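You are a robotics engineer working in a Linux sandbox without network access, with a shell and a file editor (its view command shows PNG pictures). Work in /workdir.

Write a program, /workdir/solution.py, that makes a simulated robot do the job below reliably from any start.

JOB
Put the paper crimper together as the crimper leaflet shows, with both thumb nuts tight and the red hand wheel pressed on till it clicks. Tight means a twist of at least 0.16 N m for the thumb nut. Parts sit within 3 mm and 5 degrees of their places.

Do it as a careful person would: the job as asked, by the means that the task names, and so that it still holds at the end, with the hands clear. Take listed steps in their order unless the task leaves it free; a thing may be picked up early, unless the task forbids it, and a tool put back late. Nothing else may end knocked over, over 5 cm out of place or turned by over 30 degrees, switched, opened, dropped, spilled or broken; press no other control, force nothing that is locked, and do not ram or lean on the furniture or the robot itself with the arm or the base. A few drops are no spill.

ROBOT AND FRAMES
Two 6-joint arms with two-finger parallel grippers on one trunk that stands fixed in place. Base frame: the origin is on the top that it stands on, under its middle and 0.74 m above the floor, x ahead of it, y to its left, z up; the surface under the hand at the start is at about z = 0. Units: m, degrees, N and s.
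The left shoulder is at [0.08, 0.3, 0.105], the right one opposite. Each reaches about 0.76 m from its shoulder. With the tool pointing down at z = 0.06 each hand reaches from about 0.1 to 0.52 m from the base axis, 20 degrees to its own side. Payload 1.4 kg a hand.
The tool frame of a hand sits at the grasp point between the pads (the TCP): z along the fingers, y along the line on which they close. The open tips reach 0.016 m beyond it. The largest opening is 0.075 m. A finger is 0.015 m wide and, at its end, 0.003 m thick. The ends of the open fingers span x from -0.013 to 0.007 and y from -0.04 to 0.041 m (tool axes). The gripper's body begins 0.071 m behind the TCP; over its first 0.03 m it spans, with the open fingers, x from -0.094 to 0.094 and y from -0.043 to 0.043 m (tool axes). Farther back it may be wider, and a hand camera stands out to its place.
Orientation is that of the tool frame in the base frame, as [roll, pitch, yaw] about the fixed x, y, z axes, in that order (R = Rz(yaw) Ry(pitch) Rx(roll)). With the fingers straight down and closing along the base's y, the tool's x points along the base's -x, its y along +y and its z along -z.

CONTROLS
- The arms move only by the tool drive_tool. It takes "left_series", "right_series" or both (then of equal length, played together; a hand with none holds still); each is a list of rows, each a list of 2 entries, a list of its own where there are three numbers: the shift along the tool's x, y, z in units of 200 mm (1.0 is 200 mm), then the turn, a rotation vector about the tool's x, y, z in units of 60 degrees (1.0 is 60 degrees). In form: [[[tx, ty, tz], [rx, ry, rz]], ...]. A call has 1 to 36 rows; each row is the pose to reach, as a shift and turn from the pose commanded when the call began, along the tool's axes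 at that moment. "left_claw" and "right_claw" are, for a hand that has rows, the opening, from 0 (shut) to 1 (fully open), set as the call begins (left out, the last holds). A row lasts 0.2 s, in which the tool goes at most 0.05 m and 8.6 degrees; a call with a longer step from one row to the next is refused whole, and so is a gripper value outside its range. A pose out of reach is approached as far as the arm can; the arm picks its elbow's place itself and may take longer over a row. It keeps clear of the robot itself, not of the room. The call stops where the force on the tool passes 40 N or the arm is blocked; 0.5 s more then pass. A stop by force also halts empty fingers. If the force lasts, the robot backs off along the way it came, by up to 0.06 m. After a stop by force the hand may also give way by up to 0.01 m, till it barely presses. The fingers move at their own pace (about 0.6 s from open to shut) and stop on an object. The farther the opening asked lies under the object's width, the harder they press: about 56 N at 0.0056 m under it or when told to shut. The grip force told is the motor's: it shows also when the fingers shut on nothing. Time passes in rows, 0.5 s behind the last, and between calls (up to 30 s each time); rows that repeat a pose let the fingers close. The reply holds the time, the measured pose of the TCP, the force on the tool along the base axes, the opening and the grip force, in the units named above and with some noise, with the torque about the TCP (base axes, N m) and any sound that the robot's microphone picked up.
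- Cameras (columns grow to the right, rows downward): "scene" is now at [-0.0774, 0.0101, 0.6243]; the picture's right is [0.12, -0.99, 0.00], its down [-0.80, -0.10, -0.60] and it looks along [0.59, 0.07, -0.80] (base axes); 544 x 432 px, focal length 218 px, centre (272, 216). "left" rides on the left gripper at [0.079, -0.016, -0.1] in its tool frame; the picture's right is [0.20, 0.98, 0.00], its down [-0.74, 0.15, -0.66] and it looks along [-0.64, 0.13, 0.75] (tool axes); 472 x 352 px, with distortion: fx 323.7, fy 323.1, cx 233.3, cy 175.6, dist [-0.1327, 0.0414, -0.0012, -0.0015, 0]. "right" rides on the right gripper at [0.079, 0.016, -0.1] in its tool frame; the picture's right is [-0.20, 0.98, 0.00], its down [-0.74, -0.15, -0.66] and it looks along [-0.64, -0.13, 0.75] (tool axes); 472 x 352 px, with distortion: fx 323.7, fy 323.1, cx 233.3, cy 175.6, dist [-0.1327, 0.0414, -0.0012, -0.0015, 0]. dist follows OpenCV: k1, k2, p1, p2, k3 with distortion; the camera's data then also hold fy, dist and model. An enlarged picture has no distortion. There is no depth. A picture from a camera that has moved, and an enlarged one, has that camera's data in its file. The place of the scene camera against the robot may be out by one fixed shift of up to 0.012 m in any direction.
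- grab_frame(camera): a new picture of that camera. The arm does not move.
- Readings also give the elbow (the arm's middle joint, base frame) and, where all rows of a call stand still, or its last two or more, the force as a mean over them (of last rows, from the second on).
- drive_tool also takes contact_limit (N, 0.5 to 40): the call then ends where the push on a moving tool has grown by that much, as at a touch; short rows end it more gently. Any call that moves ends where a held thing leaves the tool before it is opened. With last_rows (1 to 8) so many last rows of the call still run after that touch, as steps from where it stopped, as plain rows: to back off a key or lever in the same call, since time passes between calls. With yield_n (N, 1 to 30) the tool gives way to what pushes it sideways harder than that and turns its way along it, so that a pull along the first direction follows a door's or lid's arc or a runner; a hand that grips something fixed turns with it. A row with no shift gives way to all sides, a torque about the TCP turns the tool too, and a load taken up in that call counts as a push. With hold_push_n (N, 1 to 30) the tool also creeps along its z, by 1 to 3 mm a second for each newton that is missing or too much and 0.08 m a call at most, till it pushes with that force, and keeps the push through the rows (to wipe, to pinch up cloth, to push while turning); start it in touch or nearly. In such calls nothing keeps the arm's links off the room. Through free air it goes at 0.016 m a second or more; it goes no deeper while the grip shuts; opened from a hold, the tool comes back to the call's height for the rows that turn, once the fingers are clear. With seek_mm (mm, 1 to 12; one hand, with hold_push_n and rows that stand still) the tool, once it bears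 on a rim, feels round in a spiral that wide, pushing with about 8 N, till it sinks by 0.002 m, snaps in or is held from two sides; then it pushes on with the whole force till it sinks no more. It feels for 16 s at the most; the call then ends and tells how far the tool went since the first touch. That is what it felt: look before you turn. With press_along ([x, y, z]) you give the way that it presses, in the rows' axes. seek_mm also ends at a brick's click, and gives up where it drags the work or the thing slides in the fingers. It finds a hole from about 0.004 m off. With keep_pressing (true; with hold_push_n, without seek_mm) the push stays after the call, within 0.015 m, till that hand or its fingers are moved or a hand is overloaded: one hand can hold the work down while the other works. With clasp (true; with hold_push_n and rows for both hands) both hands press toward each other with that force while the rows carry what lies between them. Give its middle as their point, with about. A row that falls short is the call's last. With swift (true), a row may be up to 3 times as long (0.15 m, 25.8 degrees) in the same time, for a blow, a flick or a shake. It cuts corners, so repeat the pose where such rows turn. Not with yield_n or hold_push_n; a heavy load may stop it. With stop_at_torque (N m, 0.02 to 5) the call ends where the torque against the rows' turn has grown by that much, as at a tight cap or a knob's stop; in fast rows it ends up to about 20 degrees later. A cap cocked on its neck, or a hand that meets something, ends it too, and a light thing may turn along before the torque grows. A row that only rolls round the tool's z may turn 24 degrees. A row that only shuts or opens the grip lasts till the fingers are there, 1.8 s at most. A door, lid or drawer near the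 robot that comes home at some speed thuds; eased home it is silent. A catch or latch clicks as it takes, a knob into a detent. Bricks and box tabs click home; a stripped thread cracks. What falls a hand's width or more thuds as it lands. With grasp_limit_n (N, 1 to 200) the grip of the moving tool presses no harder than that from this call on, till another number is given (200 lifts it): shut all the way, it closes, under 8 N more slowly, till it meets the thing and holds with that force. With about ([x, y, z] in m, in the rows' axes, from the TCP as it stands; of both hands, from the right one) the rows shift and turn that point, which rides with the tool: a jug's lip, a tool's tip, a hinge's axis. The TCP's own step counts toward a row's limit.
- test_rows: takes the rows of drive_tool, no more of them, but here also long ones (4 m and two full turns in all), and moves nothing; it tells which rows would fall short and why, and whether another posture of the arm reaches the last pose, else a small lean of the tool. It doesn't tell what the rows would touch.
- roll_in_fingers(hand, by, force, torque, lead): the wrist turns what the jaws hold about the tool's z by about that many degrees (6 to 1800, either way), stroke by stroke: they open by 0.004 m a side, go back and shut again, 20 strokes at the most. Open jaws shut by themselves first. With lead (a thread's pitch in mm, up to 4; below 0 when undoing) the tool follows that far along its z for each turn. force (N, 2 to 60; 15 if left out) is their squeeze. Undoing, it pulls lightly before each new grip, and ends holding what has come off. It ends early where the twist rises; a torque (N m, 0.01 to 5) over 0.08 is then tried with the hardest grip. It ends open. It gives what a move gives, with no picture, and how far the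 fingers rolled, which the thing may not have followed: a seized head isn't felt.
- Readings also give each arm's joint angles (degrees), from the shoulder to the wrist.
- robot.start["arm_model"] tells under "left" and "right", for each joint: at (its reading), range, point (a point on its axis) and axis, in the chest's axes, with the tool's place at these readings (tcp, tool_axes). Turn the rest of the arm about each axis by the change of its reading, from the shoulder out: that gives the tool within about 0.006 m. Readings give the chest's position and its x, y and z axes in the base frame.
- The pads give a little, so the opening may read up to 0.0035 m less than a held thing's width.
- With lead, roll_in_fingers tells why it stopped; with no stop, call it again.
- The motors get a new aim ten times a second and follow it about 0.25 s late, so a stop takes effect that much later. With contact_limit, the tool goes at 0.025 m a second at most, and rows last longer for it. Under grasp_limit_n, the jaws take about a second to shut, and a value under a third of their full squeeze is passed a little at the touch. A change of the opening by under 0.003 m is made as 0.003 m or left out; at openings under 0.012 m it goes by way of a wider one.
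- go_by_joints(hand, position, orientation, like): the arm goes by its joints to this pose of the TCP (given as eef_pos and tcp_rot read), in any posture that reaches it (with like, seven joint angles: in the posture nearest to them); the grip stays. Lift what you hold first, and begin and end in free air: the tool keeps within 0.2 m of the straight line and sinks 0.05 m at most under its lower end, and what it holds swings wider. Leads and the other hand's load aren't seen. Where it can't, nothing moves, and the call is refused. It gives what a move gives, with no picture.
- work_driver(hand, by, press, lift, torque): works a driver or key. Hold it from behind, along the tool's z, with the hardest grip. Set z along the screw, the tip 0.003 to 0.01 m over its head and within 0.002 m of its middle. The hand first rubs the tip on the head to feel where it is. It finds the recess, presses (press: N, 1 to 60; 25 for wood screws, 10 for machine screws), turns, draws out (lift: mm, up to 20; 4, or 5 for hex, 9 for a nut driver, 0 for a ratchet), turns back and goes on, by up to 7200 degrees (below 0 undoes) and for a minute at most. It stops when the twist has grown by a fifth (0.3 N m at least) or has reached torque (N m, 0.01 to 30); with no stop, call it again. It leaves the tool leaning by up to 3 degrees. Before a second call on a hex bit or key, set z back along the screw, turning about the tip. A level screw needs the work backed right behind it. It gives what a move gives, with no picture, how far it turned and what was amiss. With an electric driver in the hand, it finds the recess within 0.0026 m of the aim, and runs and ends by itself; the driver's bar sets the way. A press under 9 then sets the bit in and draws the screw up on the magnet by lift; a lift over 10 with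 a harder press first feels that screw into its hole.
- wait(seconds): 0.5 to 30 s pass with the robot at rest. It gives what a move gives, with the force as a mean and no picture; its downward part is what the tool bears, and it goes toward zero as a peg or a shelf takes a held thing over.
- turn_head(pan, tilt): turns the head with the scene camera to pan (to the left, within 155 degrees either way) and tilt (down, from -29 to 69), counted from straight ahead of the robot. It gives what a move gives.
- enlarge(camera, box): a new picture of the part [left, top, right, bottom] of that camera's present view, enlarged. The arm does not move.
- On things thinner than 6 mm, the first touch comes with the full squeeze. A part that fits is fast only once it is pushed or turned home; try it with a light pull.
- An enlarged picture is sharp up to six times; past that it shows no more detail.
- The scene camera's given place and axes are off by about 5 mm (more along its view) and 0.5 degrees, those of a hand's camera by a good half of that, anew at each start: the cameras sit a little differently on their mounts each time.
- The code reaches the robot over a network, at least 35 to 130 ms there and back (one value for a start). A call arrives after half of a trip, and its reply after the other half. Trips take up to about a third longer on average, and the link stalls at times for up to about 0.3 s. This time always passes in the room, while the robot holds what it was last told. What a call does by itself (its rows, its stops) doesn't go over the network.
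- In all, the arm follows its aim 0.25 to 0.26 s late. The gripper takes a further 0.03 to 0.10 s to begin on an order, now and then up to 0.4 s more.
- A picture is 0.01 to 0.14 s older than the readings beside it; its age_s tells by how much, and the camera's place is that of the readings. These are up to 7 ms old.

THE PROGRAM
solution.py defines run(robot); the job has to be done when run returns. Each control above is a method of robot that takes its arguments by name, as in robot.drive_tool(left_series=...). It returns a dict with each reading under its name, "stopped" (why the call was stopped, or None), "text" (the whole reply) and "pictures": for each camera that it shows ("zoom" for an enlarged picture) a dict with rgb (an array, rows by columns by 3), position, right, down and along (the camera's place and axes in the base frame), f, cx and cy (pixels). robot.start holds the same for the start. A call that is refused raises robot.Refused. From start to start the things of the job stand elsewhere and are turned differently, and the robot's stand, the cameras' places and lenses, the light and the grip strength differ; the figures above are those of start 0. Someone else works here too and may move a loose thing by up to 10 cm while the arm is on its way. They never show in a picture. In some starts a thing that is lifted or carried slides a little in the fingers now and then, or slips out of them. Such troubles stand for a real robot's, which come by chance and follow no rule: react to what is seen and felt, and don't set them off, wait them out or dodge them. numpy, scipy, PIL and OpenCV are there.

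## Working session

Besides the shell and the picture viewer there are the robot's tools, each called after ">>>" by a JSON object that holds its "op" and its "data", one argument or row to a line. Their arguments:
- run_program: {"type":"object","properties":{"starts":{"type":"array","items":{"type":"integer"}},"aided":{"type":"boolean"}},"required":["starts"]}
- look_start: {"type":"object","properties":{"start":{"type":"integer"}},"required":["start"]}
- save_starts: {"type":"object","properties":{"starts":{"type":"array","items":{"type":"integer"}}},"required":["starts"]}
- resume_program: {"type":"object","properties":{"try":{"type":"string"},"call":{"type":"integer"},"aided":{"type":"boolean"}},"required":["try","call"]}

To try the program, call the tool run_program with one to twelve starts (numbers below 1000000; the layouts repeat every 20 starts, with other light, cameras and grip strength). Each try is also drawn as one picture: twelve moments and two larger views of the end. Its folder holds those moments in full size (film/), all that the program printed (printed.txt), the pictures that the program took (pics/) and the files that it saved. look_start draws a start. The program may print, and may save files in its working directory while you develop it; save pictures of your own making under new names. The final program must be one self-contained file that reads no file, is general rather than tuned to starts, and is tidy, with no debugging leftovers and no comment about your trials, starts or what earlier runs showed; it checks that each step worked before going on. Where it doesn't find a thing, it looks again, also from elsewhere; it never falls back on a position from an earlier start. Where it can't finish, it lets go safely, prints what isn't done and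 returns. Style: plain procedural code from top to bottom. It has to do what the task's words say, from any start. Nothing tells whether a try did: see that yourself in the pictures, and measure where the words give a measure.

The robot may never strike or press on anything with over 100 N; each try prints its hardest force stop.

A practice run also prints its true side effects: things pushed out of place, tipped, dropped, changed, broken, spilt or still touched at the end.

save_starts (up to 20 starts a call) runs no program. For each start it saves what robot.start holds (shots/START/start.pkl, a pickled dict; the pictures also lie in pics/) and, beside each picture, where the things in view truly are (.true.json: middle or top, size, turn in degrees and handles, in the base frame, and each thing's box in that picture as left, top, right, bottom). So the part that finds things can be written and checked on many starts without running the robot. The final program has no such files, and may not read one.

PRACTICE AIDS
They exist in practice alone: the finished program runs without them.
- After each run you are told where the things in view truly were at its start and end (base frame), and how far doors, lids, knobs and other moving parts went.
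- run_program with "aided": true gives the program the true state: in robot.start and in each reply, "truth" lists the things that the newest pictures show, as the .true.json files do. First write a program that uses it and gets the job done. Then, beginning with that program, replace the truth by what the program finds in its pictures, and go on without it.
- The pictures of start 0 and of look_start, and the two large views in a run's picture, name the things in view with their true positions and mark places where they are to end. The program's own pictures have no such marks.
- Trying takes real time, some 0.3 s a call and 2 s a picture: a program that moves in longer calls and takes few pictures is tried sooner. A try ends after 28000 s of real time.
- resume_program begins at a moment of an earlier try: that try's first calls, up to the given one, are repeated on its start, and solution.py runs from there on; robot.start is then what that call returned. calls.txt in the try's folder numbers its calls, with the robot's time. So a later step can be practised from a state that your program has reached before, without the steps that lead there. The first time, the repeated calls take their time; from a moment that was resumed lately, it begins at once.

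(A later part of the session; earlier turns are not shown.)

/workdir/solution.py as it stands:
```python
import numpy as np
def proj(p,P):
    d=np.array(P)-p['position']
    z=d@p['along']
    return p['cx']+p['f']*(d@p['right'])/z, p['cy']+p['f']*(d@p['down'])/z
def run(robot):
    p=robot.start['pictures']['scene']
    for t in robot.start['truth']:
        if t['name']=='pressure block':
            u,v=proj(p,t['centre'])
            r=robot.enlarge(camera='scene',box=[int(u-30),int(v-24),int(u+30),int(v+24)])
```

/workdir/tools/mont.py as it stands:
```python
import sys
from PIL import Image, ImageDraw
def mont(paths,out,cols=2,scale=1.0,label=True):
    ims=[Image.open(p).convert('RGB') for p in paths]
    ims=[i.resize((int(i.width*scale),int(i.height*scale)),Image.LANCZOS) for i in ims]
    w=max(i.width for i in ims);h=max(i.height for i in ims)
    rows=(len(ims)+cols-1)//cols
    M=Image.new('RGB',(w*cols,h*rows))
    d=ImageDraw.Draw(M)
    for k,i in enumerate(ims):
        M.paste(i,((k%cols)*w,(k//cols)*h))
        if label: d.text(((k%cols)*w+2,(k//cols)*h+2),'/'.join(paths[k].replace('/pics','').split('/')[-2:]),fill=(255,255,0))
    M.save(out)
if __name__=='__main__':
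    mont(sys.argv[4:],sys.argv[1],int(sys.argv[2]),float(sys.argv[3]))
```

>>> {"op": "run_program", "data": {
  "starts": [1,2,4,6,7,9,10,13,14,15,16,18],
  "aided": true
}}

```text
start 1: the program ran to its end; ended at 0 s after 2 calls; force stops 0; side effects: none; picture: runs/003_start1/film.png
truly, at the start (base frame, m): driving roller middle [0.265, 0.19, 0.024], turned 11.0 degrees; idler roller middle [0.327, 0.196, 0.024], turned -5.0 degrees; pressure block middle [0.309, -0.119, 0.022], turned 137.0 degrees; pressure block middle [0.223, -0.131, 0.023], turned -177.0 degrees; bridge plate middle [0.363, -0.186, 0.023], turned -90.0 degrees; thumb nut middle [0.429, -0.119, 0.017], turned 165.0 degrees; thumb nut middle [0.393, -0.008, 0.017], turned 139.0 degrees; hand wheel middle [0.404, 0.186, 0.03], turned -180.0 degrees; crimper leaflet middle [0.579, -0.055, 0.133], turned -89.0 degrees; crimper stand middle [0.305, 0.0, 0.064], turned -90.0 degrees; crimper project board middle [0.337, 0.0, 0.014], turned -90.0 degrees; purple scrapbook album middle [0.617, 0.575, 0.048], turned -95.0 degrees; grey scrapbook album middle [0.617, 0.575, 0.016], turned -87.0 degrees; red twine spool middle [0.677, -0.53, 0.04], turned 90.0 degrees; green twine spool middle [0.637, -0.61, 0.04], turned 90.0 degrees
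truly, at the end (base frame, m): driving roller middle [0.265, 0.19, 0.024], turned 11.0 degrees; idler roller middle [0.327, 0.196, 0.024], turned -5.0 degrees; pressure block middle [0.309, -0.119, 0.022], turned 137.0 degrees; pressure block middle [0.223, -0.131, 0.023], turned -177.0 degrees; bridge plate middle [0.363, -0.186, 0.023], turned -90.0 degrees; thumb nut middle [0.429, -0.119, 0.017], turned 165.0 degrees; thumb nut middle [0.393, -0.008, 0.017], turned 139.0 degrees; hand wheel middle [0.404, 0.186, 0.03], turned -180.0 degrees; crimper leaflet middle [0.579, -0.055, 0.133], turned -89.0 degrees; crimper stand middle [0.305, 0.0, 0.064], turned -90.0 degrees; crimper project board middle [0.337, 0.0, 0.014], turned -90.0 degrees; purple scrapbook album middle [0.617, 0.575, 0.048], turned -95.0 degrees; grey scrapbook album middle [0.617, 0.575, 0.016], turned -87.0 degrees; red twine spool middle [0.677, -0.53, 0.04], turned 90.0 degrees; green twine spool middle [0.637, -0.61, 0.04], turned 90.0 degrees

start 2: the program ran to its end; ended at 0 s after 2 calls; force stops 0; side effects: none; picture: runs/003_start2/film.png
truly, at the start (base frame, m): driving roller middle [0.265, 0.14, 0.024], turned 12.0 degrees; idler roller middle [0.327, 0.146, 0.024], turned -3.0 degrees; pressure block middle [0.308, -0.212, 0.023], turned -19.0 degrees; pressure block middle [0.221, -0.277, 0.023], turned -74.0 degrees; bridge plate middle [0.363, -0.236, 0.023], turned -90.0 degrees; thumb nut middle [0.386, -0.023, 0.017], turned 142.0 degrees; thumb nut middle [0.449, -0.084, 0.017], turned 99.0 degrees; hand wheel middle [0.404, 0.136, 0.03], turned -180.0 degrees; crimper project board middle [0.337, -0.05, 0.014], turned -90.0 degrees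; crimper stand middle [0.305, -0.05, 0.064], turned -90.0 degrees; crimper leaflet middle [0.587, -0.039, 0.133], turned -91.0 degrees; purple scrapbook album middle [0.617, 0.525, 0.048], turned -95.0 degrees; grey scrapbook album middle [0.617, 0.525, 0.016], turned -87.0 degrees; red twine spool middle [0.677, -0.58, 0.04], turned 90.0 degrees; green twine spool middle [0.637, -0.66, 0.04], turned 90.0 degrees
truly, at the end (base frame, m): driving roller middle [0.265, 0.14, 0.024], turned 12.0 degrees; idler roller middle [0.327, 0.146, 0.024], turned -3.0 degrees; pressure block middle [0.308, -0.212, 0.023], turned -19.0 degrees; pressure block middle [0.221, -0.277, 0.023], turned -74.0 degrees; bridge plate middle [0.363, -0.236, 0.023], turned -90.0 degrees; thumb nut middle [0.386, -0.023, 0.017], turned 142.0 degrees; thumb nut middle [0.449, -0.084, 0.017], turned 99.0 degrees; hand wheel middle [0.404, 0.136, 0.03], turned -180.0 degrees; crimper project board middle [0.337, -0.05, 0.014], turned -90.0 degrees; crimper stand middle [0.305, -0.05, 0.064], turned -90.0 degrees; crimper leaflet middle [0.587, -0.039, 0.133], turned -91.0 degrees; purple scrapbook album middle [0.617, 0.525, 0.048], turned -95.0 degrees; grey scrapbook album middle [0.617, 0.525, 0.016], turned -87.0 degrees; red twine spool middle [0.677, -0.58, 0.04], turned 90.0 degrees; green twine spool middle [0.637, -0.66, 0.04], turned 90.0 degrees

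start 4: the program ran to its end; ended at 0 s after 2 calls; force stops 0; side effects: none; picture: runs/003_start4/film.png
truly, at the start (base frame, m): driving roller middle [0.265, 0.19, 0.024], turned 11.0 degrees; idler roller middle [0.327, 0.196, 0.024], turned -5.0 degrees; pressure block middle [0.202, -0.122, 0.013], turned 131.0 degrees; pressure block middle [0.246, -0.201, 0.024], turned -144.0 degrees; bridge plate middle [0.363, -0.186, 0.023], turned -90.0 degrees; thumb nut middle [0.446, 0.046, 0.017], turned -80.0 degrees; thumb nut middle [0.434, -0.156, 0.017], turned -99.0 degrees; hand wheel middle [0.404, 0.186, 0.03], turned -180.0 degrees; crimper leaflet middle [0.584, 0.051, 0.133], turned -92.0 degrees; crimper stand middle [0.305, 0.0, 0.064], turned -90.0 degrees; crimper project board middle [0.337, 0.0, 0.014], turned -90.0 degrees; purple scrapbook album middle [0.617, 0.575, 0.048], turned -95.0 degrees; grey scrapbook album middle [0.617, 0.575, 0.016], turned -87.0 degrees; red twine spool middle [0.677, -0.53, 0.04], turned 90.0 degrees; green twine spool middle [0.637, -0.61, 0.04], turned 90.0 degrees
truly, at the end (base frame, m): driving roller middle [0.265, 0.19, 0.024], turned 11.0 degrees; idler roller middle [0.327, 0.196, 0.024], turned -5.0 degrees; pressure block middle [0.202, -0.122, 0.013], turned 131.0 degrees; pressure block middle [0.246, -0.201, 0.024], turned -144.0 degrees; bridge plate middle [0.363, -0.186, 0.023], turned -90.0 degrees; thumb nut middle [0.446, 0.046, 0.017], turned -80.0 degrees; thumb nut middle [0.434, -0.156, 0.017], turned -99.0 degrees; hand wheel middle [0.404, 0.186, 0.03], turned -180.0 degrees; crimper leaflet middle [0.584, 0.051, 0.133], turned -92.0 degrees; crimper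 stand middle [0.305, 0.0, 0.064], turned -90.0 degrees; crimper project board middle [0.337, 0.0, 0.014], turned -90.0 degrees; purple scrapbook album middle [0.617, 0.575, 0.048], turned -95.0 degrees; grey scrapbook album middle [0.617, 0.575, 0.016], turned -87.0 degrees; red twine spool middle [0.677, -0.53, 0.04], turned 90.0 degrees; green twine spool middle [0.637, -0.61, 0.04], turned 90.0 degrees

start 6: the program ran to its end; ended at 0 s after 2 calls; force stops 0; side effects: none; picture: runs/003_start6/film.png
truly, at the start (base frame, m): driving roller middle [0.265, 0.19, 0.024], turned 9.0 degrees; idler roller middle [0.327, 0.196, 0.024], turned -7.0 degrees; pressure block middle [0.219, -0.056, 0.023], turned 91.0 degrees; pressure block middle [0.184, -0.109, 0.007], turned -163.0 degrees; bridge plate middle [0.363, -0.186, 0.023], turned -90.0 degrees; thumb nut middle [0.385, -0.075, 0.017], turned 121.0 degrees; thumb nut middle [0.388, 0.049, 0.017], turned -95.0 degrees; hand wheel middle [0.404, 0.186, 0.03], turned -180.0 degrees; crimper stand middle [0.305, 0.0, 0.064], turned -90.0 degrees; crimper project board middle [0.337, 0.0, 0.014], turned -90.0 degrees; crimper leaflet middle [0.586, -0.014, 0.133], turned -87.0 degrees; purple scrapbook album middle [0.617, 0.575, 0.048], turned -95.0 degrees; grey scrapbook album middle [0.617, 0.575, 0.016], turned -87.0 degrees; red twine spool middle [0.677, -0.53, 0.04], turned 90.0 degrees; green twine spool middle [0.637, -0.61, 0.04], turned 90.0 degrees
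truly, at the end (base frame, m): driving roller middle [0.265, 0.19, 0.024], turned 9.0 degrees; idler roller middle [0.327, 0.196, 0.024], turned -7.0 degrees; pressure block middle [0.219, -0.056, 0.023], turned 91.0 degrees; pressure block middle [0.184, -0.109, 0.007], turned -163.0 degrees; bridge plate middle [0.363, -0.186, 0.023], turned -90.0 degrees; thumb nut middle [0.385, -0.075, 0.017], turned 121.0 degrees; thumb nut middle [0.388, 0.049, 0.017], turned -95.0 degrees; hand wheel middle [0.404, 0.186, 0.03], turned -180.0 degrees; crimper stand middle [0.305, 0.0, 0.064], turned -90.0 degrees; crimper project board middle [0.337, 0.0, 0.014], turned -90.0 degrees; crimper leaflet middle [0.586, -0.014, 0.133], turned -87.0 degrees; purple scrapbook album middle [0.617, 0.575, 0.048], turned -95.0 degrees; grey scrapbook album middle [0.617, 0.575, 0.016], turned -87.0 degrees; red twine spool middle [0.677, -0.53, 0.04], turned 90.0 degrees; green twine spool middle [0.637, -0.61, 0.04], turned 90.0 degrees

start 7: the program ran to its end; ended at 0 s after 2 calls; force stops 0; side effects: none; picture: runs/003_start7/film.png
truly, at the start (base frame, m): driving roller middle [0.265, 0.19, 0.024], turned 12.0 degrees; idler roller middle [0.327, 0.196, 0.024], turned -4.0 degrees; pressure block middle [0.22, -0.171, 0.023], turned -99.0 degrees; pressure block middle [0.307, -0.152, 0.023], turned 146.0 degrees; bridge plate middle [0.363, -0.186, 0.023], turned -90.0 degrees; thumb nut middle [0.417, -0.193, 0.017], turned -167.0 degrees; thumb nut middle [0.434, 0.027, 0.017], turned -147.0 degrees; hand wheel middle [0.404, 0.186, 0.03], turned -180.0 degrees; crimper leaflet middle [0.59, 0.065, 0.133], turned -90.0 degrees; crimper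 stand middle [0.305, 0.0, 0.064], turned -90.0 degrees; crimper project board middle [0.337, 0.0, 0.014], turned -90.0 degrees; purple scrapbook album middle [0.617, 0.575, 0.048], turned -95.0 degrees; grey scrapbook album middle [0.617, 0.575, 0.016], turned -87.0 degrees; red twine spool middle [0.677, -0.53, 0.04], turned 90.0 degrees; green twine spool middle [0.637, -0.61, 0.04], turned 90.0 degrees
truly, at the end (base frame, m): driving roller middle [0.265, 0.19, 0.024], turned 12.0 degrees; idler roller middle [0.327, 0.196, 0.024], turned -4.0 degrees; pressure block middle [0.22, -0.171, 0.023], turned -99.0 degrees; pressure block middle [0.307, -0.152, 0.023], turned 146.0 degrees; bridge plate middle [0.363, -0.186, 0.023], turned -90.0 degrees; thumb nut middle [0.417, -0.193, 0.017], turned -167.0 degrees; thumb nut middle [0.434, 0.027, 0.017], turned -147.0 degrees; hand wheel middle [0.404, 0.186, 0.03], turned -180.0 degrees; crimper leaflet middle [0.59, 0.065, 0.133], turned -90.0 degrees; crimper stand middle [0.305, 0.0, 0.064], turned -90.0 degrees; crimper project board middle [0.337, 0.0, 0.014], turned -90.0 degrees; purple scrapbook album middle [0.617, 0.575, 0.048], turned -95.0 degrees; grey scrapbook album middle [0.617, 0.575, 0.016], turned -87.0 degrees; red twine spool middle [0.677, -0.53, 0.04], turned 90.0 degrees; green twine spool middle [0.637, -0.61, 0.04], turned 90.0 degrees

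start 9: the program ran to its end; ended at 0 s after 2 calls; force stops 0; side effects: none; picture: runs/003_start9/film.png
truly, at the start (base frame, m): driving roller middle [0.265, 0.19, 0.024], turned 10.0 degrees; idler roller middle [0.327, 0.196, 0.024], turned -8.0 degrees; pressure block middle [0.202, 0.003, 0.013], turned 4.0 degrees; pressure block middle [0.203, -0.225, 0.013], turned -76.0 degrees; bridge plate middle [0.363, -0.186, 0.023], turned -90.0 degrees; thumb nut middle [0.403, -0.034, 0.017], turned -38.0 degrees; thumb nut middle [0.451, -0.218, 0.017], turned -9.0 degrees; hand wheel middle [0.404, 0.186, 0.03], turned -180.0 degrees; crimper stand middle [0.305, 0.0, 0.064], turned -90.0 degrees; crimper project board middle [0.337, 0.0, 0.014], turned -90.0 degrees; crimper leaflet middle [0.59, 0.023, 0.133], turned -90.0 degrees; purple scrapbook album middle [0.617, 0.575, 0.048], turned -95.0 degrees; grey scrapbook album middle [0.617, 0.575, 0.016], turned -87.0 degrees; red twine spool middle [0.677, -0.53, 0.04], turned 90.0 degrees; green twine spool middle [0.637, -0.61, 0.04], turned 90.0 degrees
truly, at the end (base frame, m): driving roller middle [0.265, 0.19, 0.024], turned 10.0 degrees; idler roller middle [0.327, 0.196, 0.024], turned -8.0 degrees; pressure block middle [0.202, 0.003, 0.013], turned 4.0 degrees; pressure block middle [0.203, -0.225, 0.013], turned -76.0 degrees; bridge plate middle [0.363, -0.186, 0.023], turned -90.0 degrees; thumb nut middle [0.403, -0.034, 0.017], turned -38.0 degrees; thumb nut middle [0.451, -0.218, 0.017], turned -9.0 degrees; hand wheel middle [0.404, 0.186, 0.03], turned -180.0 degrees; crimper stand middle [0.305, 0.0, 0.064], turned -90.0 degrees; crimper project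 board middle [0.337, 0.0, 0.014], turned -90.0 degrees; crimper leaflet middle [0.59, 0.023, 0.133], turned -90.0 degrees; purple scrapbook album middle [0.617, 0.575, 0.048], turned -95.0 degrees; grey scrapbook album middle [0.617, 0.575, 0.016], turned -87.0 degrees; red twine spool middle [0.677, -0.53, 0.04], turned 90.0 degrees; green twine spool middle [0.637, -0.61, 0.04], turned 90.0 degrees

start 10: the program ran to its end; ended at 0 s after 2 calls; force stops 0; side effects: none; picture: runs/003_start10/film.png
truly, at the start (base frame, m): driving roller middle [0.265, 0.09, 0.024], turned 11.0 degrees; idler roller middle [0.327, 0.096, 0.024], turned -6.0 degrees; pressure block middle [0.191, -0.22, 0.012], turned 65.0 degrees; pressure block middle [0.284, -0.283, 0.022], turned 152.0 degrees; bridge plate middle [0.363, -0.286, 0.023], turned -90.0 degrees; thumb nut middle [0.379, -0.103, 0.017], turned 48.0 degrees; thumb nut middle [0.416, -0.166, 0.017], turned -134.0 degrees; hand wheel middle [0.404, 0.086, 0.03], turned -180.0 degrees; crimper leaflet middle [0.583, -0.176, 0.133], turned -89.0 degrees; crimper project board middle [0.337, -0.1, 0.014], turned -90.0 degrees; crimper stand middle [0.305, -0.1, 0.064], turned -90.0 degrees; purple scrapbook album middle [0.617, 0.475, 0.048], turned -95.0 degrees; grey scrapbook album middle [0.617, 0.475, 0.016], turned -87.0 degrees; red twine spool middle [0.677, -0.63, 0.04], turned 90.0 degrees
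truly, at the end (base frame, m): driving roller middle [0.265, 0.09, 0.024], turned 11.0 degrees; idler roller middle [0.327, 0.096, 0.024], turned -6.0 degrees; pressure block middle [0.191, -0.22, 0.012], turned 65.0 degrees; pressure block middle [0.284, -0.283, 0.022], turned 152.0 degrees; bridge plate middle [0.363, -0.286, 0.023], turned -90.0 degrees; thumb nut middle [0.379, -0.103, 0.017], turned 48.0 degrees; thumb nut middle [0.416, -0.166, 0.017], turned -134.0 degrees; hand wheel middle [0.404, 0.086, 0.03], turned -180.0 degrees; crimper leaflet middle [0.583, -0.176, 0.133], turned -89.0 degrees; crimper project board middle [0.337, -0.1, 0.014], turned -90.0 degrees; crimper stand middle [0.305, -0.1, 0.064], turned -90.0 degrees; purple scrapbook album middle [0.617, 0.475, 0.048], turned -95.0 degrees; grey scrapbook album middle [0.617, 0.475, 0.016], turned -87.0 degrees; red twine spool middle [0.677, -0.63, 0.04], turned 90.0 degrees

start 13: the program ran to its end; ended at 0 s after 2 calls; force stops 0; side effects: none; picture: runs/003_start13/film.png
truly, at the start (base frame, m): driving roller middle [0.215, 0.19, 0.024], turned 9.0 degrees; idler roller middle [0.277, 0.196, 0.024], turned -7.0 degrees; pressure block middle [0.174, 0.108, 0.023], turned -19.0 degrees; pressure block middle [0.25, -0.12, 0.022], turned -29.0 degrees; bridge plate middle [0.313, -0.186, 0.023], turned -90.0 degrees; thumb nut middle [0.371, -0.206, 0.017], turned -14.0 degrees; thumb nut middle [0.391, -0.164, 0.017], turned 177.0 degrees; hand wheel middle [0.354, 0.186, 0.03], turned -180.0 degrees; crimper leaflet middle [0.533, -0.01, 0.133], turned -88.0 degrees; crimper project board middle [0.287, 0.0, 0.014], turned -90.0 degrees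; purple scrapbook album middle [0.567, 0.575, 0.048], turned -95.0 degrees; crimper stand middle [0.255, 0.0, 0.064], turned -90.0 degrees; red twine spool middle [0.627, -0.53, 0.04], turned 90.0 degrees; grey scrapbook album middle [0.567, 0.575, 0.016], turned -87.0 degrees; green twine spool middle [0.587, -0.61, 0.04], turned 90.0 degrees
truly, at the end (base frame, m): driving roller middle [0.215, 0.19, 0.024], turned 9.0 degrees; idler roller middle [0.277, 0.196, 0.024], turned -7.0 degrees; pressure block middle [0.174, 0.108, 0.023], turned -19.0 degrees; pressure block middle [0.25, -0.12, 0.022], turned -29.0 degrees; bridge plate middle [0.313, -0.186, 0.023], turned -90.0 degrees; thumb nut middle [0.371, -0.206, 0.017], turned -14.0 degrees; thumb nut middle [0.391, -0.164, 0.017], turned 177.0 degrees; hand wheel middle [0.354, 0.186, 0.03], turned -180.0 degrees; crimper leaflet middle [0.533, -0.01, 0.133], turned -88.0 degrees; crimper project board middle [0.287, 0.0, 0.014], turned -90.0 degrees; purple scrapbook album middle [0.567, 0.575, 0.048], turned -95.0 degrees; crimper stand middle [0.255, 0.0, 0.064], turned -90.0 degrees; red twine spool middle [0.627, -0.53, 0.04], turned 90.0 degrees; grey scrapbook album middle [0.567, 0.575, 0.016], turned -87.0 degrees; green twine spool middle [0.587, -0.61, 0.04], turned 90.0 degrees

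start 14: the program ran to its end; ended at 0 s after 2 calls; force stops 0; side effects: none; picture: runs/003_start14/film.png
truly, at the start (base frame, m): driving roller middle [0.265, 0.19, 0.024], turned 11.0 degrees; idler roller middle [0.327, 0.196, 0.024], turned -6.0 degrees; pressure block middle [0.189, 0.005, 0.007], turned 164.0 degrees; pressure block middle [0.278, -0.179, 0.023], turned -109.0 degrees; bridge plate middle [0.363, -0.186, 0.023], turned -90.0 degrees; thumb nut middle [0.39, 0.023, 0.017], turned -112.0 degrees; thumb nut middle [0.416, -0.214, 0.017], turned 94.0 degrees; hand wheel middle [0.404, 0.186, 0.03], turned -180.0 degrees; crimper stand middle [0.305, 0.0, 0.064], turned -90.0 degrees; crimper project board middle [0.337, 0.0, 0.014], turned -90.0 degrees; crimper leaflet middle [0.577, 0.0, 0.133], turned -90.0 degrees; purple scrapbook album middle [0.617, 0.575, 0.048], turned -95.0 degrees; grey scrapbook album middle [0.617, 0.575, 0.016], turned -87.0 degrees; red twine spool middle [0.677, -0.53, 0.04], turned 90.0 degrees; green twine spool middle [0.637, -0.61, 0.04], turned 90.0 degrees
truly, at the end (base frame, m): driving roller middle [0.265, 0.19, 0.024], turned 11.0 degrees; idler roller middle [0.327, 0.196, 0.024], turned -6.0 degrees; pressure block middle [0.189, 0.005, 0.007], turned 164.0 degrees; pressure block middle [0.278, -0.179, 0.023], turned -109.0 degrees; bridge plate middle [0.363, -0.186, 0.023], turned -90.0 degrees; thumb nut middle [0.39, 0.023, 0.017], turned -112.0 degrees; thumb nut middle [0.416, -0.214, 0.017], turned 94.0 degrees; hand wheel middle [0.404, 0.186, 0.03], turned -180.0 degrees; crimper stand middle [0.305, 0.0, 0.064], turned -90.0 degrees; crimper project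 board middle [0.337, 0.0, 0.014], turned -90.0 degrees; crimper leaflet middle [0.577, 0.0, 0.133], turned -90.0 degrees; purple scrapbook album middle [0.617, 0.575, 0.048], turned -95.0 degrees; grey scrapbook album middle [0.617, 0.575, 0.016], turned -87.0 degrees; red twine spool middle [0.677, -0.53, 0.04], turned 90.0 degrees; green twine spool middle [0.637, -0.61, 0.04], turned 90.0 degrees

start 15: the program ran to its end; ended at 0 s after 2 calls; force stops 0; side effects: none; picture: runs/003_start15/film.png
truly, at the start (base frame, m): driving roller middle [0.265, 0.19, 0.024], turned 11.0 degrees; idler roller middle [0.327, 0.196, 0.024], turned -5.0 degrees; pressure block middle [0.269, -0.218, 0.026], turned 24.0 degrees; pressure block middle [0.182, -0.12, 0.007], turned -150.0 degrees; bridge plate middle [0.363, -0.186, 0.023], turned -90.0 degrees; thumb nut middle [0.398, -0.083, 0.017], turned -2.0 degrees; thumb nut middle [0.455, -0.023, 0.017], turned 1.0 degrees; hand wheel middle [0.404, 0.186, 0.03], turned -180.0 degrees; crimper stand middle [0.305, 0.0, 0.064], turned -90.0 degrees; crimper project board middle [0.337, 0.0, 0.014], turned -90.0 degrees; crimper leaflet middle [0.577, 0.0, 0.133], turned -90.0 degrees; purple scrapbook album middle [0.617, 0.575, 0.048], turned -95.0 degrees; grey scrapbook album middle [0.617, 0.575, 0.016], turned -87.0 degrees; red twine spool middle [0.677, -0.53, 0.04], turned 90.0 degrees; green twine spool middle [0.637, -0.61, 0.04], turned 90.0 degrees
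truly, at the end (base frame, m): driving roller middle [0.265, 0.19, 0.024], turned 11.0 degrees; idler roller middle [0.327, 0.196, 0.024], turned -5.0 degrees; pressure block middle [0.269, -0.218, 0.026], turned 24.0 degrees; pressure block middle [0.182, -0.12, 0.007], turned -150.0 degrees; bridge plate middle [0.363, -0.186, 0.023], turned -90.0 degrees; thumb nut middle [0.398, -0.083, 0.017], turned -2.0 degrees; thumb nut middle [0.455, -0.023, 0.017], turned 1.0 degrees; hand wheel middle [0.404, 0.186, 0.03], turned -180.0 degrees; crimper stand middle [0.305, 0.0, 0.064], turned -90.0 degrees; crimper project board middle [0.337, 0.0, 0.014], turned -90.0 degrees; crimper leaflet middle [0.577, 0.0, 0.133], turned -90.0 degrees; purple scrapbook album middle [0.617, 0.575, 0.048], turned -95.0 degrees; grey scrapbook album middle [0.617, 0.575, 0.016], turned -87.0 degrees; red twine spool middle [0.677, -0.53, 0.04], turned 90.0 degrees; green twine spool middle [0.637, -0.61, 0.04], turned 90.0 degrees

start 16: the program ran to its end; ended at 0 s after 2 calls; force stops 0; side effects: none; picture: runs/003_start16/film.png
truly, at the start (base frame, m): driving roller middle [0.265, 0.19, 0.024], turned 11.0 degrees; idler roller middle [0.327, 0.196, 0.024], turned -5.0 degrees; pressure block middle [0.224, -0.02, 0.023], turned -38.0 degrees; pressure block middle [0.31, -0.221, 0.022], turned 46.0 degrees; bridge plate middle [0.363, -0.186, 0.023], turned -90.0 degrees; thumb nut middle [0.453, -0.162, 0.017], turned 83.0 degrees; thumb nut middle [0.439, -0.041, 0.017], turned 131.0 degrees; hand wheel middle [0.404, 0.186, 0.03], turned -180.0 degrees; crimper stand middle [0.305, 0.0, 0.064], turned -90.0 degrees; crimper project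 board middle [0.337, 0.0, 0.014], turned -90.0 degrees; crimper leaflet middle [0.59, -0.031, 0.133], turned -86.0 degrees; purple scrapbook album middle [0.617, 0.575, 0.048], turned -95.0 degrees; grey scrapbook album middle [0.617, 0.575, 0.016], turned -87.0 degrees; red twine spool middle [0.677, -0.53, 0.04], turned 90.0 degrees; green twine spool middle [0.637, -0.61, 0.04], turned 90.0 degrees
truly, at the end (base frame, m): driving roller middle [0.265, 0.19, 0.024], turned 11.0 degrees; idler roller middle [0.327, 0.196, 0.024], turned -5.0 degrees; pressure block middle [0.224, -0.02, 0.023], turned -38.0 degrees; pressure block middle [0.31, -0.221, 0.022], turned 46.0 degrees; bridge plate middle [0.363, -0.186, 0.023], turned -90.0 degrees; thumb nut middle [0.453, -0.162, 0.017], turned 83.0 degrees; thumb nut middle [0.439, -0.041, 0.017], turned 131.0 degrees; hand wheel middle [0.404, 0.186, 0.03], turned -180.0 degrees; crimper stand middle [0.305, 0.0, 0.064], turned -90.0 degrees; crimper project board middle [0.337, 0.0, 0.014], turned -90.0 degrees; crimper leaflet middle [0.59, -0.031, 0.133], turned -86.0 degrees; purple scrapbook album middle [0.617, 0.575, 0.048], turned -95.0 degrees; grey scrapbook album middle [0.617, 0.575, 0.016], turned -87.0 degrees; red twine spool middle [0.677, -0.53, 0.04], turned 90.0 degrees; green twine spool middle [0.637, -0.61, 0.04], turned 90.0 degrees

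start 18: the program ran to its end; ended at 0 s after 2 calls; force stops 0; side effects: none; picture: runs/003_start18/film.png
truly, at the start (base frame, m): driving roller middle [0.265, 0.24, 0.024], turned 12.0 degrees; idler roller middle [0.327, 0.246, 0.024], turned -4.0 degrees; pressure block middle [0.269, -0.096, 0.024], turned -90.0 degrees; pressure block middle [0.269, -0.162, 0.024], turned -90.0 degrees; bridge plate middle [0.363, -0.136, 0.023], turned -90.0 degrees; thumb nut middle [0.442, -0.015, 0.017], turned 46.0 degrees; thumb nut middle [0.382, -0.013, 0.017], turned -51.0 degrees; hand wheel middle [0.404, 0.236, 0.03], turned -180.0 degrees; crimper stand middle [0.305, 0.05, 0.064], turned -90.0 degrees; crimper project board middle [0.337, 0.05, 0.014], turned -90.0 degrees; crimper leaflet middle [0.577, 0.05, 0.133], turned -90.0 degrees; red twine spool middle [0.677, -0.48, 0.04], turned 90.0 degrees; green twine spool middle [0.637, -0.56, 0.04], turned 90.0 degrees; purple scrapbook album middle [0.617, 0.625, 0.048], turned -95.0 degrees; grey scrapbook album middle [0.617, 0.625, 0.016], turned -87.0 degrees
truly, at the end (base frame, m): driving roller middle [0.265, 0.24, 0.024], turned 12.0 degrees; idler roller middle [0.327, 0.246, 0.024], turned -4.0 degrees; pressure block middle [0.269, -0.096, 0.024], turned -90.0 degrees; pressure block middle [0.269, -0.162, 0.024], turned -90.0 degrees; bridge plate middle [0.363, -0.136, 0.023], turned -90.0 degrees; thumb nut middle [0.442, -0.015, 0.017], turned 46.0 degrees; thumb nut middle [0.382, -0.013, 0.017], turned -51.0 degrees; hand wheel middle [0.404, 0.236, 0.03], turned -180.0 degrees; crimper stand middle [0.305, 0.05, 0.064], turned -90.0 degrees; crimper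 project board middle [0.337, 0.05, 0.014], turned -90.0 degrees; crimper leaflet middle [0.577, 0.05, 0.133], turned -90.0 degrees; red twine spool middle [0.677, -0.48, 0.04], turned 90.0 degrees; green twine spool middle [0.637, -0.56, 0.04], turned 90.0 degrees; purple scrapbook album middle [0.617, 0.625, 0.048], turned -95.0 degrees; grey scrapbook album middle [0.617, 0.625, 0.016], turned -87.0 degrees
```

```bash
cd /workdir; python3 tools/mont.py view/a.png 6 0.6 $(for s in 1 2 4 6 7 9 10 13 14 15 16 18; do echo runs/003_start$s/pics/00[12]_zoom.png; done)
```

```text
(no output)
```

View /workdir/view/a.png

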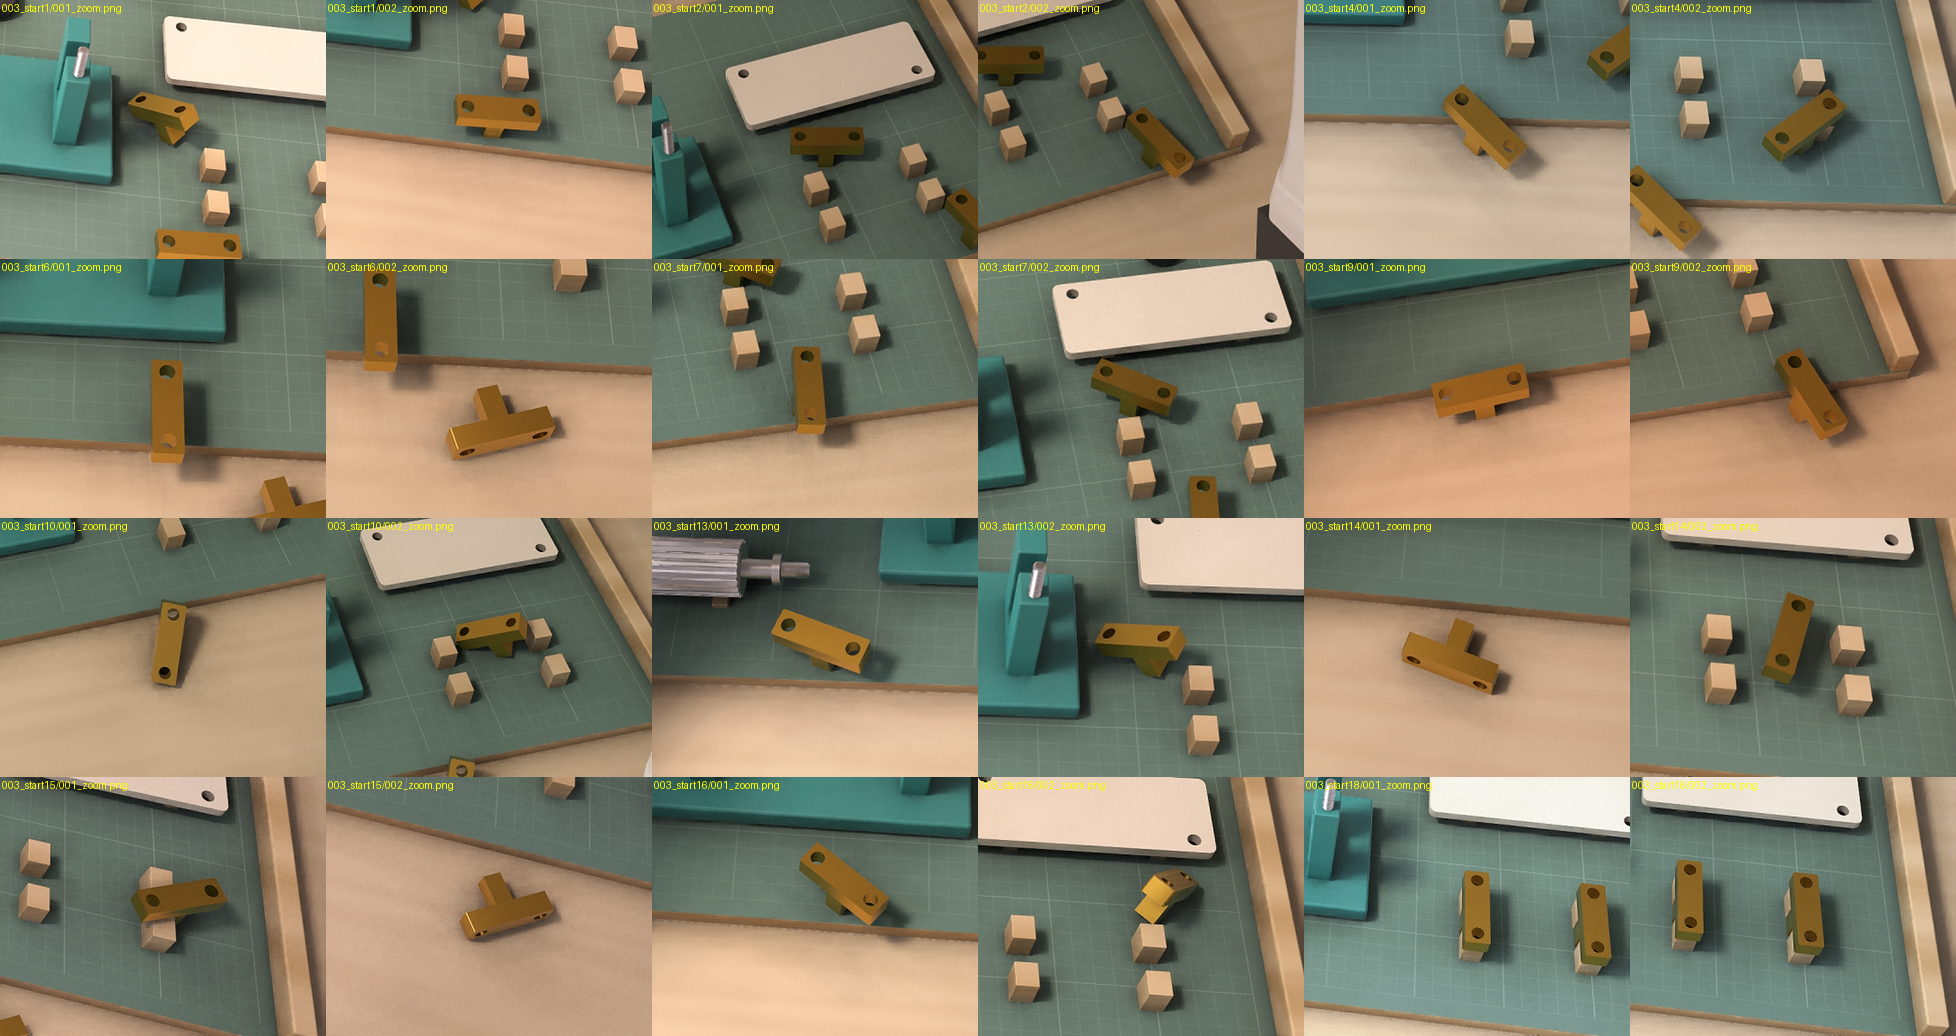

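```bash
cd /workdir
cat > tools/kin.py <<'E'
import pickle,numpy as np
from scipy.spatial.transform import Rotation as Ro
st=pickle.load(open('/workdir/shots/0/start.pkl','rb'))
AM=st['arm_model'];CH=np.array([0,0,0.105])
J=[0,1,3,4,5,6]
def fk(h,q):
    m=AM[h];R=np.eye(3);t=np.zeros(3);ax=[];pt=[]
    for k,j in enumerate(J):
        a=np.array(m['axis'][j]);p=np.array(m['point'][j])+CH
        ax.append(R@a);pt.append(R@p+t)
        r=Ro.from_rotvec(a/np.linalg.norm(a)*np.radians(q[k]-m['at'][j])).as_matrix()
        t=t+R@(p-r@p);R=R@r
    return R@np.array(m['tool_axes']).T,R@(np.array(m['tcp'])+CH)+t,np.array(ax),np.array(pt)
def ik(h,R,p,q0=None):
    m=AM[h];rg=np.array(m['range'])[J]
    q=np.array(m['at'])[J].copy() if q0 is None else np.array(q0,float)
    for i in range(100):
        r,t,ax,pt=fk(h,q)
        e=np.r_[p-t,0.2*Ro.from_matrix(R@r.T).as_rotvec()]
        if np.linalg.norm(e)<1e-5:break
        Jm=np.r_[np.cross(ax,t-pt).T,0.2*ax.T]
        d=np.linalg.solve(Jm.T@Jm+1e-5*np.eye(6),Jm.T@e)
        d*=min(1,0.3/np.abs(d).max())
        q=q+np.degrees(d)
    return q,np.linalg.norm(e),min((q-rg[:,0]).min(),(rg[:,1]-q).min())
def down(head,pitch=0,roll=0):
    # head: heading camera looks to; pitch>0: fingers lean forward
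    return (Ro.from_euler('z',head,degrees=True)*Ro.from_euler('y',-pitch,degrees=True)*Ro.from_euler('x',roll,degrees=True)).as_matrix()@np.diag([-1.,1,-1])
if __name__=='__main__':
    np.set_printoptions(precision=3,suppress=True,linewidth=150)
    for h in AM: 
        for k,v in AM[h].items(): print(h,k,v)
    for z in [0.01,0.05,0.12,0.14,0.16,0.18,0.2]:
        print(z,[ (r,int(ik('right',down(0),np.array([0.06+r,-0.3,z]))[2]) if ik('right',down(0),np.array([0.06+r,-0.3,z]))[1]<1e-4 else None) for r in [0.1,0.13,0.16,0.2,0.25,0.3,0.35,0.4,0.45,0.5,0.55]])
E
python3 tools/kin.py
```

```text
left at [0.66, 25.18, 0.0, 77.41, 77.94, 89.13, 0.88]
left range [[-148.0, 173.0], [-88.0, 118.0], [0.0, 0.0], [2.0, 175.0], [-88.0, 88.0], [2.0, 178.0], [-118.0, 118.0]]
left point [[0.06, 0.3, -0.0409], [0.08, 0.2997, 0.0], [0.08, 0.2997, 0.0], [0.1923, 0.2984, 0.239], [0.4445, 0.2955, 0.2441], [0.4833, 0.2951, 0.1698], [0.4435, 0.295, 0.1348]]
left axis [[0.0, 0.0, -1.0], [0.0116, 0.9999, 0.0], [0.0, 0.0, 0.0], [0.0116, 0.9999, 0.0], [0.0116, 0.9999, 0.0], [0.9999, -0.0116, -0.0092], [0.0094, 0.0151, 0.9998]]
left slides [False, False, False, False, False, False, False]
left tcp [0.3982, 0.2929, 0.0043]
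left tool_axes [[-1.0, -0.0038, 0.0095], [-0.004, 0.9999, -0.015], [-0.0094, -0.0151, -0.9998]]
right at [0.61, 25.92, 0.0, 73.61, 81.53, 89.28, -0.59]
right range [[-148.0, 173.0], [-88.0, 118.0], [0.0, 0.0], [2.0, 175.0], [-88.0, 88.0], [2.0, 178.0], [-118.0, 118.0]]
right point [[0.06, -0.3, -0.0409], [0.08, -0.2998, 0.0], [0.08, -0.2998, 0.0], [0.1954, -0.2985, 0.2375], [0.4469, -0.2958, 0.2561], [0.4851, -0.2954, 0.1813], [0.4449, -0.2954, 0.1468]]
right axis [[0.0, 0.0, 1.0], [-0.0107, 0.9999, 0.0], [0.0, 0.0, 0.0], [-0.0107, 0.9999, 0.0], [-0.0107, 0.9999, 0.0], [-0.9998, -0.0107, 0.0185], [-0.0187, 0.0124, -0.9998]]
right slides [False, False, False, False, False, False, False]
right tcp [0.3985, -0.2947, 0.0166]
right tool_axes [[-0.9996, -0.021, 0.0184], [-0.0208, 0.9997, 0.0128], [-0.0187, 0.0124, -0.9998]]
0.01 [(0.1, 24), (0.13, 29), (0.16, 35), (0.2, 39), (0.25, 38), (0.3, 35), (0.35, 30), (0.4, 23), (0.45, 11), (0.5, None), (0.55, None)]
0.05 [(0.1, 22), (0.13, 26), (0.16, 28), (0.2, 29), (0.25, 29), (0.3, 26), (0.35, 22), (0.4, 15), (0.45, 0), (0.5, None), (0.55, None)]
0.12 [(0.1, 6), (0.13, 9), (0.16, 11), (0.2, 13), (0.25, 13), (0.3, 11), (0.35, 6), (0.4, -2), (0.45, None), (0.5, None), (0.55, None)]
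0.14 [(0.1, 2), (0.13, 5), (0.16, 7), (0.2, 8), (0.25, 8), (0.3, 6), (0.35, 1), (0.4, -9), (0.45, None), (0.5, None), (0.55, None)]
0.16 [(0.1, -2), (0.13, 0), (0.16, 2), (0.2, 4), (0.25, 4), (0.3, 2), (0.35, -3), (0.4, None), (0.45, None), (0.5, None), (0.55, None)]
0.18 [(0.1, -6), (0.13, -3), (0.16, -1), (0.2, 0), (0.25, 0), (0.3, -2), (0.35, -9), (0.4, None), (0.45, None), (0.5, None), (0.55, None)]
0.2 [(0.1, -10), (0.13, -7), (0.16, -6), (0.2, -4), (0.25, -5), (0.3, -8), (0.35, -16), (0.4, None), (0.45, None), (0.5, None), (0.55, None)]
```

```bash
cd /workdir; mkdir -p exp; cat > exp/base.py <<'E'
import numpy as np, pickle, time
from scipy.spatial.transform import Rotation as Ro
np.set_printoptions(precision=4,suppress=True,linewidth=170)
G={}
def rv(v): return Ro.from_rotvec(v).as_matrix()
def lg(R): return Ro.from_matrix(R).as_rotvec()
def down(head,pitch=0,roll=0):
    return (Ro.from_euler('z',head,degrees=True)*Ro.from_euler('y',-pitch,degrees=True)*Ro.from_euler('x',roll,degrees=True)).as_matrix()@np.diag([-1.,1,-1])
def call(name,**k):
    t=time.time()
    r=getattr(G['robot'],name)(**k)
    if 'left_eef_pos' in r: G['r']=r
    G['dt']=time.time()-t
    return r
def pose(h):
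    r=G['r'];return Ro.from_euler('xyz',r[h+'_tcp_rot'],degrees=True).as_matrix(),np.array(r[h+'_eef_pos'])
def rows_to(h,R,p,step=0.03,ang=6,hold=2):
    R0,p0=pose(h)
    d=R0.T@(p-p0);w=lg(R0.T@R)
    n=int(min(36-hold,max(1,np.ceil(max(np.linalg.norm(d)/step,np.degrees(np.linalg.norm(w))/ang)))))
    return [[list(d*min(1,i/n)/0.2),list(np.degrees(w)*min(1,i/n)/60)] for i in range(1,n+1+hold)]
def go(h,R,p,n=1,step=0.03,**k):
    p=np.array(p,float)
    for i in range(n):
        r=call('drive_tool',**{h+'_series':rows_to(h,R,p,step)},**k)
        R1,p1=pose(h)
        print(h,'t',r['time_s'],'err mm',(p1-p)*1000,'deg',np.degrees(lg(R1@R.T)).round(1),'F',r[h+'_ft_force'],'q',r[h+'_joint angles'],r['stopped'],'w',r[h+'_grip_width'],'%.1fs'%G['dt'])
    return r
def rel(h,d=(0,0,0),w=(0,0,0),n=1,hold=2,**k):
    R0,p0=pose(h)
    dd=R0.T@np.array(d,float);ww=R0.T@np.array(w,float)
    r=call('drive_tool',**{h+'_series':[[list(dd*min(1,i/n)/0.2),list(ww*min(1,i/n)/60)] for i in range(1,n+1+hold)]},**k)
    R1,p1=pose(h)
    print('rel',np.array(d)*1000,w,'->',(p1-p0)*1000,np.degrees(lg(R1@R0.T)).round(2),'F',r[h+'_ft_force'],'T',r[h+'_wrist_torque'],r['stopped'],'w',r[h+'_grip_width'],r[h+'_grip_force'],'t',r['time_s'])
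    return r
SH=[]
def shot(cam,box=None,tag=''):
    r=call('grab_frame',camera=cam) if box is None else call('enlarge',camera=cam,box=[int(x) for x in box])
    p=dict(r['pictures'][cam if box is None else 'zoom']);p['cam']=cam;p['tag']=tag;p['read']={k:v for k,v in G['r'].items() if k not in('pictures','text')}
    SH.append(p);pickle.dump(SH,open('shots.pkl','wb'))
    return p
def truth(name): return [t for t in G['robot'].start['truth'] if t['name']==name]
def init(robot): G['robot']=robot;G['r']=robot.start
E
cat > exp/e1.py <<'E'
def run(robot):
    init(robot)
    r=go('right',down(0,10),[0.33,-0.3,0.17],2)
    print(r['text']);print(list(r),list(r['pictures']))
    go('right',down(45,20),[0.28,-0.08,0.16],3)
    shot('right');shot('scene',[240,120,420,260])
    for d in [(0.001,0,0)]*4+[(-0.001,0,0)]*6+[(0,0.001,0)]*4+[(0,-0.001,0)]*6+[(0,0,0.001)]*6+[(0,0,-0.001)]*6:
        rel('right',d)
    shot('right',[0,0,472,352])
    go('right',down(80,20),[0.305,-0.06,0.15],2)
    shot('right')
    go('right',down(0,20),[0.29,-0.06,0.15],2)
    shot('right')
    go('left',down(-90,0),[0.265,0.15,0.09],2)
    shot('left')
    go('left',down(-90,10),[0.404,0.2,0.09],2)
    shot('left')
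    print(call('test_rows',right_series=[[[0,0,-0.5],[0,0,0]]])['text'])
E
cat exp/base.py exp/e1.py > solution.py
```

```text
(no output)
```

>>> {"op": "run_program", "data": {
  "starts": [8],
  "aided": true
}}

```text
start 8: the program ran to its end; ended at 63 s after 53 calls; force stops 0; side effects: none; picture: runs/004_start8/film.png
truly, at the start (base frame, m): driving roller middle [0.265, 0.19, 0.024], turned 10.0 degrees; idler roller middle [0.327, 0.196, 0.024], turned -5.0 degrees; pressure block middle [0.227, -0.156, 0.023], turned -17.0 degrees; pressure block middle [0.224, -0.071, 0.023], turned 29.0 degrees; bridge plate middle [0.363, -0.186, 0.023], turned -90.0 degrees; thumb nut middle [0.446, -0.114, 0.017], turned 22.0 degrees; thumb nut middle [0.438, -0.008, 0.017], turned 16.0 degrees; hand wheel middle [0.404, 0.186, 0.03], turned -180.0 degrees; crimper stand middle [0.305, 0.0, 0.064], turned -90.0 degrees; crimper project board middle [0.337, 0.0, 0.014], turned -90.0 degrees; crimper leaflet middle [0.589, 0.005, 0.133], turned -89.0 degrees; purple scrapbook album middle [0.617, 0.575, 0.048], turned -95.0 degrees; grey scrapbook album middle [0.617, 0.575, 0.016], turned -87.0 degrees; red twine spool middle [0.677, -0.53, 0.04], turned 90.0 degrees; green twine spool middle [0.637, -0.61, 0.04], turned 90.0 degrees
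truly, at the end (base frame, m): driving roller middle [0.265, 0.19, 0.024], turned 10.0 degrees; idler roller middle [0.327, 0.196, 0.024], turned -5.0 degrees; pressure block middle [0.227, -0.156, 0.023], turned -17.0 degrees; pressure block middle [0.224, -0.071, 0.023], turned 29.0 degrees; bridge plate middle [0.363, -0.186, 0.023], turned -90.0 degrees; thumb nut middle [0.446, -0.114, 0.017], turned 22.0 degrees; thumb nut middle [0.438, -0.008, 0.017], turned 16.0 degrees; hand wheel middle [0.404, 0.186, 0.03], turned -180.0 degrees; crimper stand middle [0.305, 0.0, 0.064], turned -90.0 degrees; crimper project board middle [0.337, 0.0, 0.014], turned -90.0 degrees; crimper leaflet middle [0.589, 0.005, 0.133], turned -89.0 degrees; grey scrapbook album middle [0.617, 0.575, 0.016], turned -87.0 degrees
[0. 0. 1.] (0, 0, 0) -> [0.  0.  0.1] [0. 0. 0.] F [-1.8, -0.4, -2.3] T [0.03, -0.05, -0.04] None w 0.0749 0.1 t 36.3
rel [0. 0. 1.] (0, 0, 0) -> [ 0.  -0.5  0.3] [-0.07  0.07 -0.  ] F [-2.3, -2.0, -4.0] T [0.04, -0.08, -0.03] None w 0.0749 0.0 t 37.5
rel [0. 0. 1.] (0, 0, 0) -> [-0.5 -0.4  0.2] [-0.14  0.14  0.  ] F [-2.7, -2.2, -4.7] T [0.08, -0.04, -0.02] None w 0.0749 0.0 t 38.7
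rel [ 0.  0. -1.] (0, 0, 0) -> [0.1 0.  0.2] [ 0.07 -0.07 -0.  ] F [-2.0, -1.2, -4.0] T [0.04, -0.03, 0.01] None w 0.0749 0.1 t 39.9
rel [ 0.  0. -1.] (0, 0, 0) -> [0.1 0.  0.1] [0. 0. 0.] F [-0.5, -1.3, -2.6] T [0.04, -0.06, 0.0] None w 0.0749 0.0 t 41.0
rel [ 0.  0. -1.] (0, 0, 0) -> [0. 0. 0.] [0. 0. 0.] F [-0.3, -0.9, -1.1] T [0.03, -0.02, 0.01] None w 0.0749 0.0 t 42.2
rel [ 0.  0. -1.] (0, 0, 0) -> [-0.2  0.2  0. ] [0. 0. 0.] F [0.5, 1.5, 0.6] T [0.0, -0.01, 0.0] None w 0.0749 0.0 t 43.4
rel [ 0.  0. -1.] (0, 0, 0) -> [0. 0. 0.] [0. 0. 0.] F [2.2, 0.2, 0.5] T [-0.02, -0.01, -0.02] None w 0.0749 0.1 t 44.6
rel [ 0.  0. -1.] (0, 0, 0) -> [ 0.2 -0.1  0. ] [0. 0. 0.] F [-0.5, 1.7, 2.1] T [-0.03, 0.03, -0.04] None w 0.0749 0.2 t 45.7
right t 48.0 err mm [-0.9 -2.2 -1.4] deg [ 0.2 -0.9 -0.6] F [-7.0, -3.8, -5.0] q [42.9, 7.1, 0.0, 91.3, 64.5, 78.7, -34.9] None w 0.0749 1.7s
right t 49.2 err mm [-0.4 -0.3  0.1] deg [-0.1 -0.1 -0.1] F [-6.4, -3.8, -4.3] q [42.9, 8.4, 0.0, 89.4, 66.0, 78.3, -35.3] None w 0.0749 1.2s
right t 53.0 err mm [ 0.6  0.5 -3.8] deg [0.3 1.3 1.3] F [-2.8, -3.7, -3.9] q [47.5, 7.8, 0.0, 90.7, 68.1, 103.2, 44.7] None w 0.0749 2.7s
right t 54.2 err mm [-0.4  0.8 -2.5] deg [-0.4  0.3  0.1] F [-0.4, -3.3, -4.6] q [48.3, 7.8, 0.0, 90.3, 68.7, 104.8, 46.5] None w 0.0749 1.2s
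left t 58.5 err mm [-0.7  0.  -1.4] deg [0.1 1.4 1.1] F [4.6, -3.1, 2.1] q [42.9, 3.8, 0.0, 109.0, 68.2, 89.1, -46.0] None w 0.0749 2.9s
left t 59.6 err mm [ 0.  -0.3  0.4] deg [ 0.1 -0.1 -0. ] F [4.6, -1.7, 2.3] q [43.6, 2.9, 0.0, 109.6, 67.5, 90.1, -46.5] None w 0.0749 1.4s
left t 61.7 err mm [0.7 0.5 5.1] deg [ 0.5 -2.2 -0.5] F [-8.9, 1.9, -3.0] q [18.8, 17.4, 0.0, 90.2, 67.3, 81.6, -71.5] None w 0.0749 1.4s
left t 62.9 err mm [-0.6 -2.1 -0.1] deg [-0.2  0.  -0.5] F [-6.8, 0.9, -2.6] q [18.7, 19.2, 0.0, 88.8, 68.8, 80.3, -71.6] None w 0.0749 1.0s
right hand would fall short: row 1 (row 1: joint 4 at its end (1 is at the shoulder); short by 0.022 m and 0.0 degrees; no clear posture reaches the last pose from here; it does with the tool turned by [14.0, 0.0, 5.0] degrees about the base axes)
```

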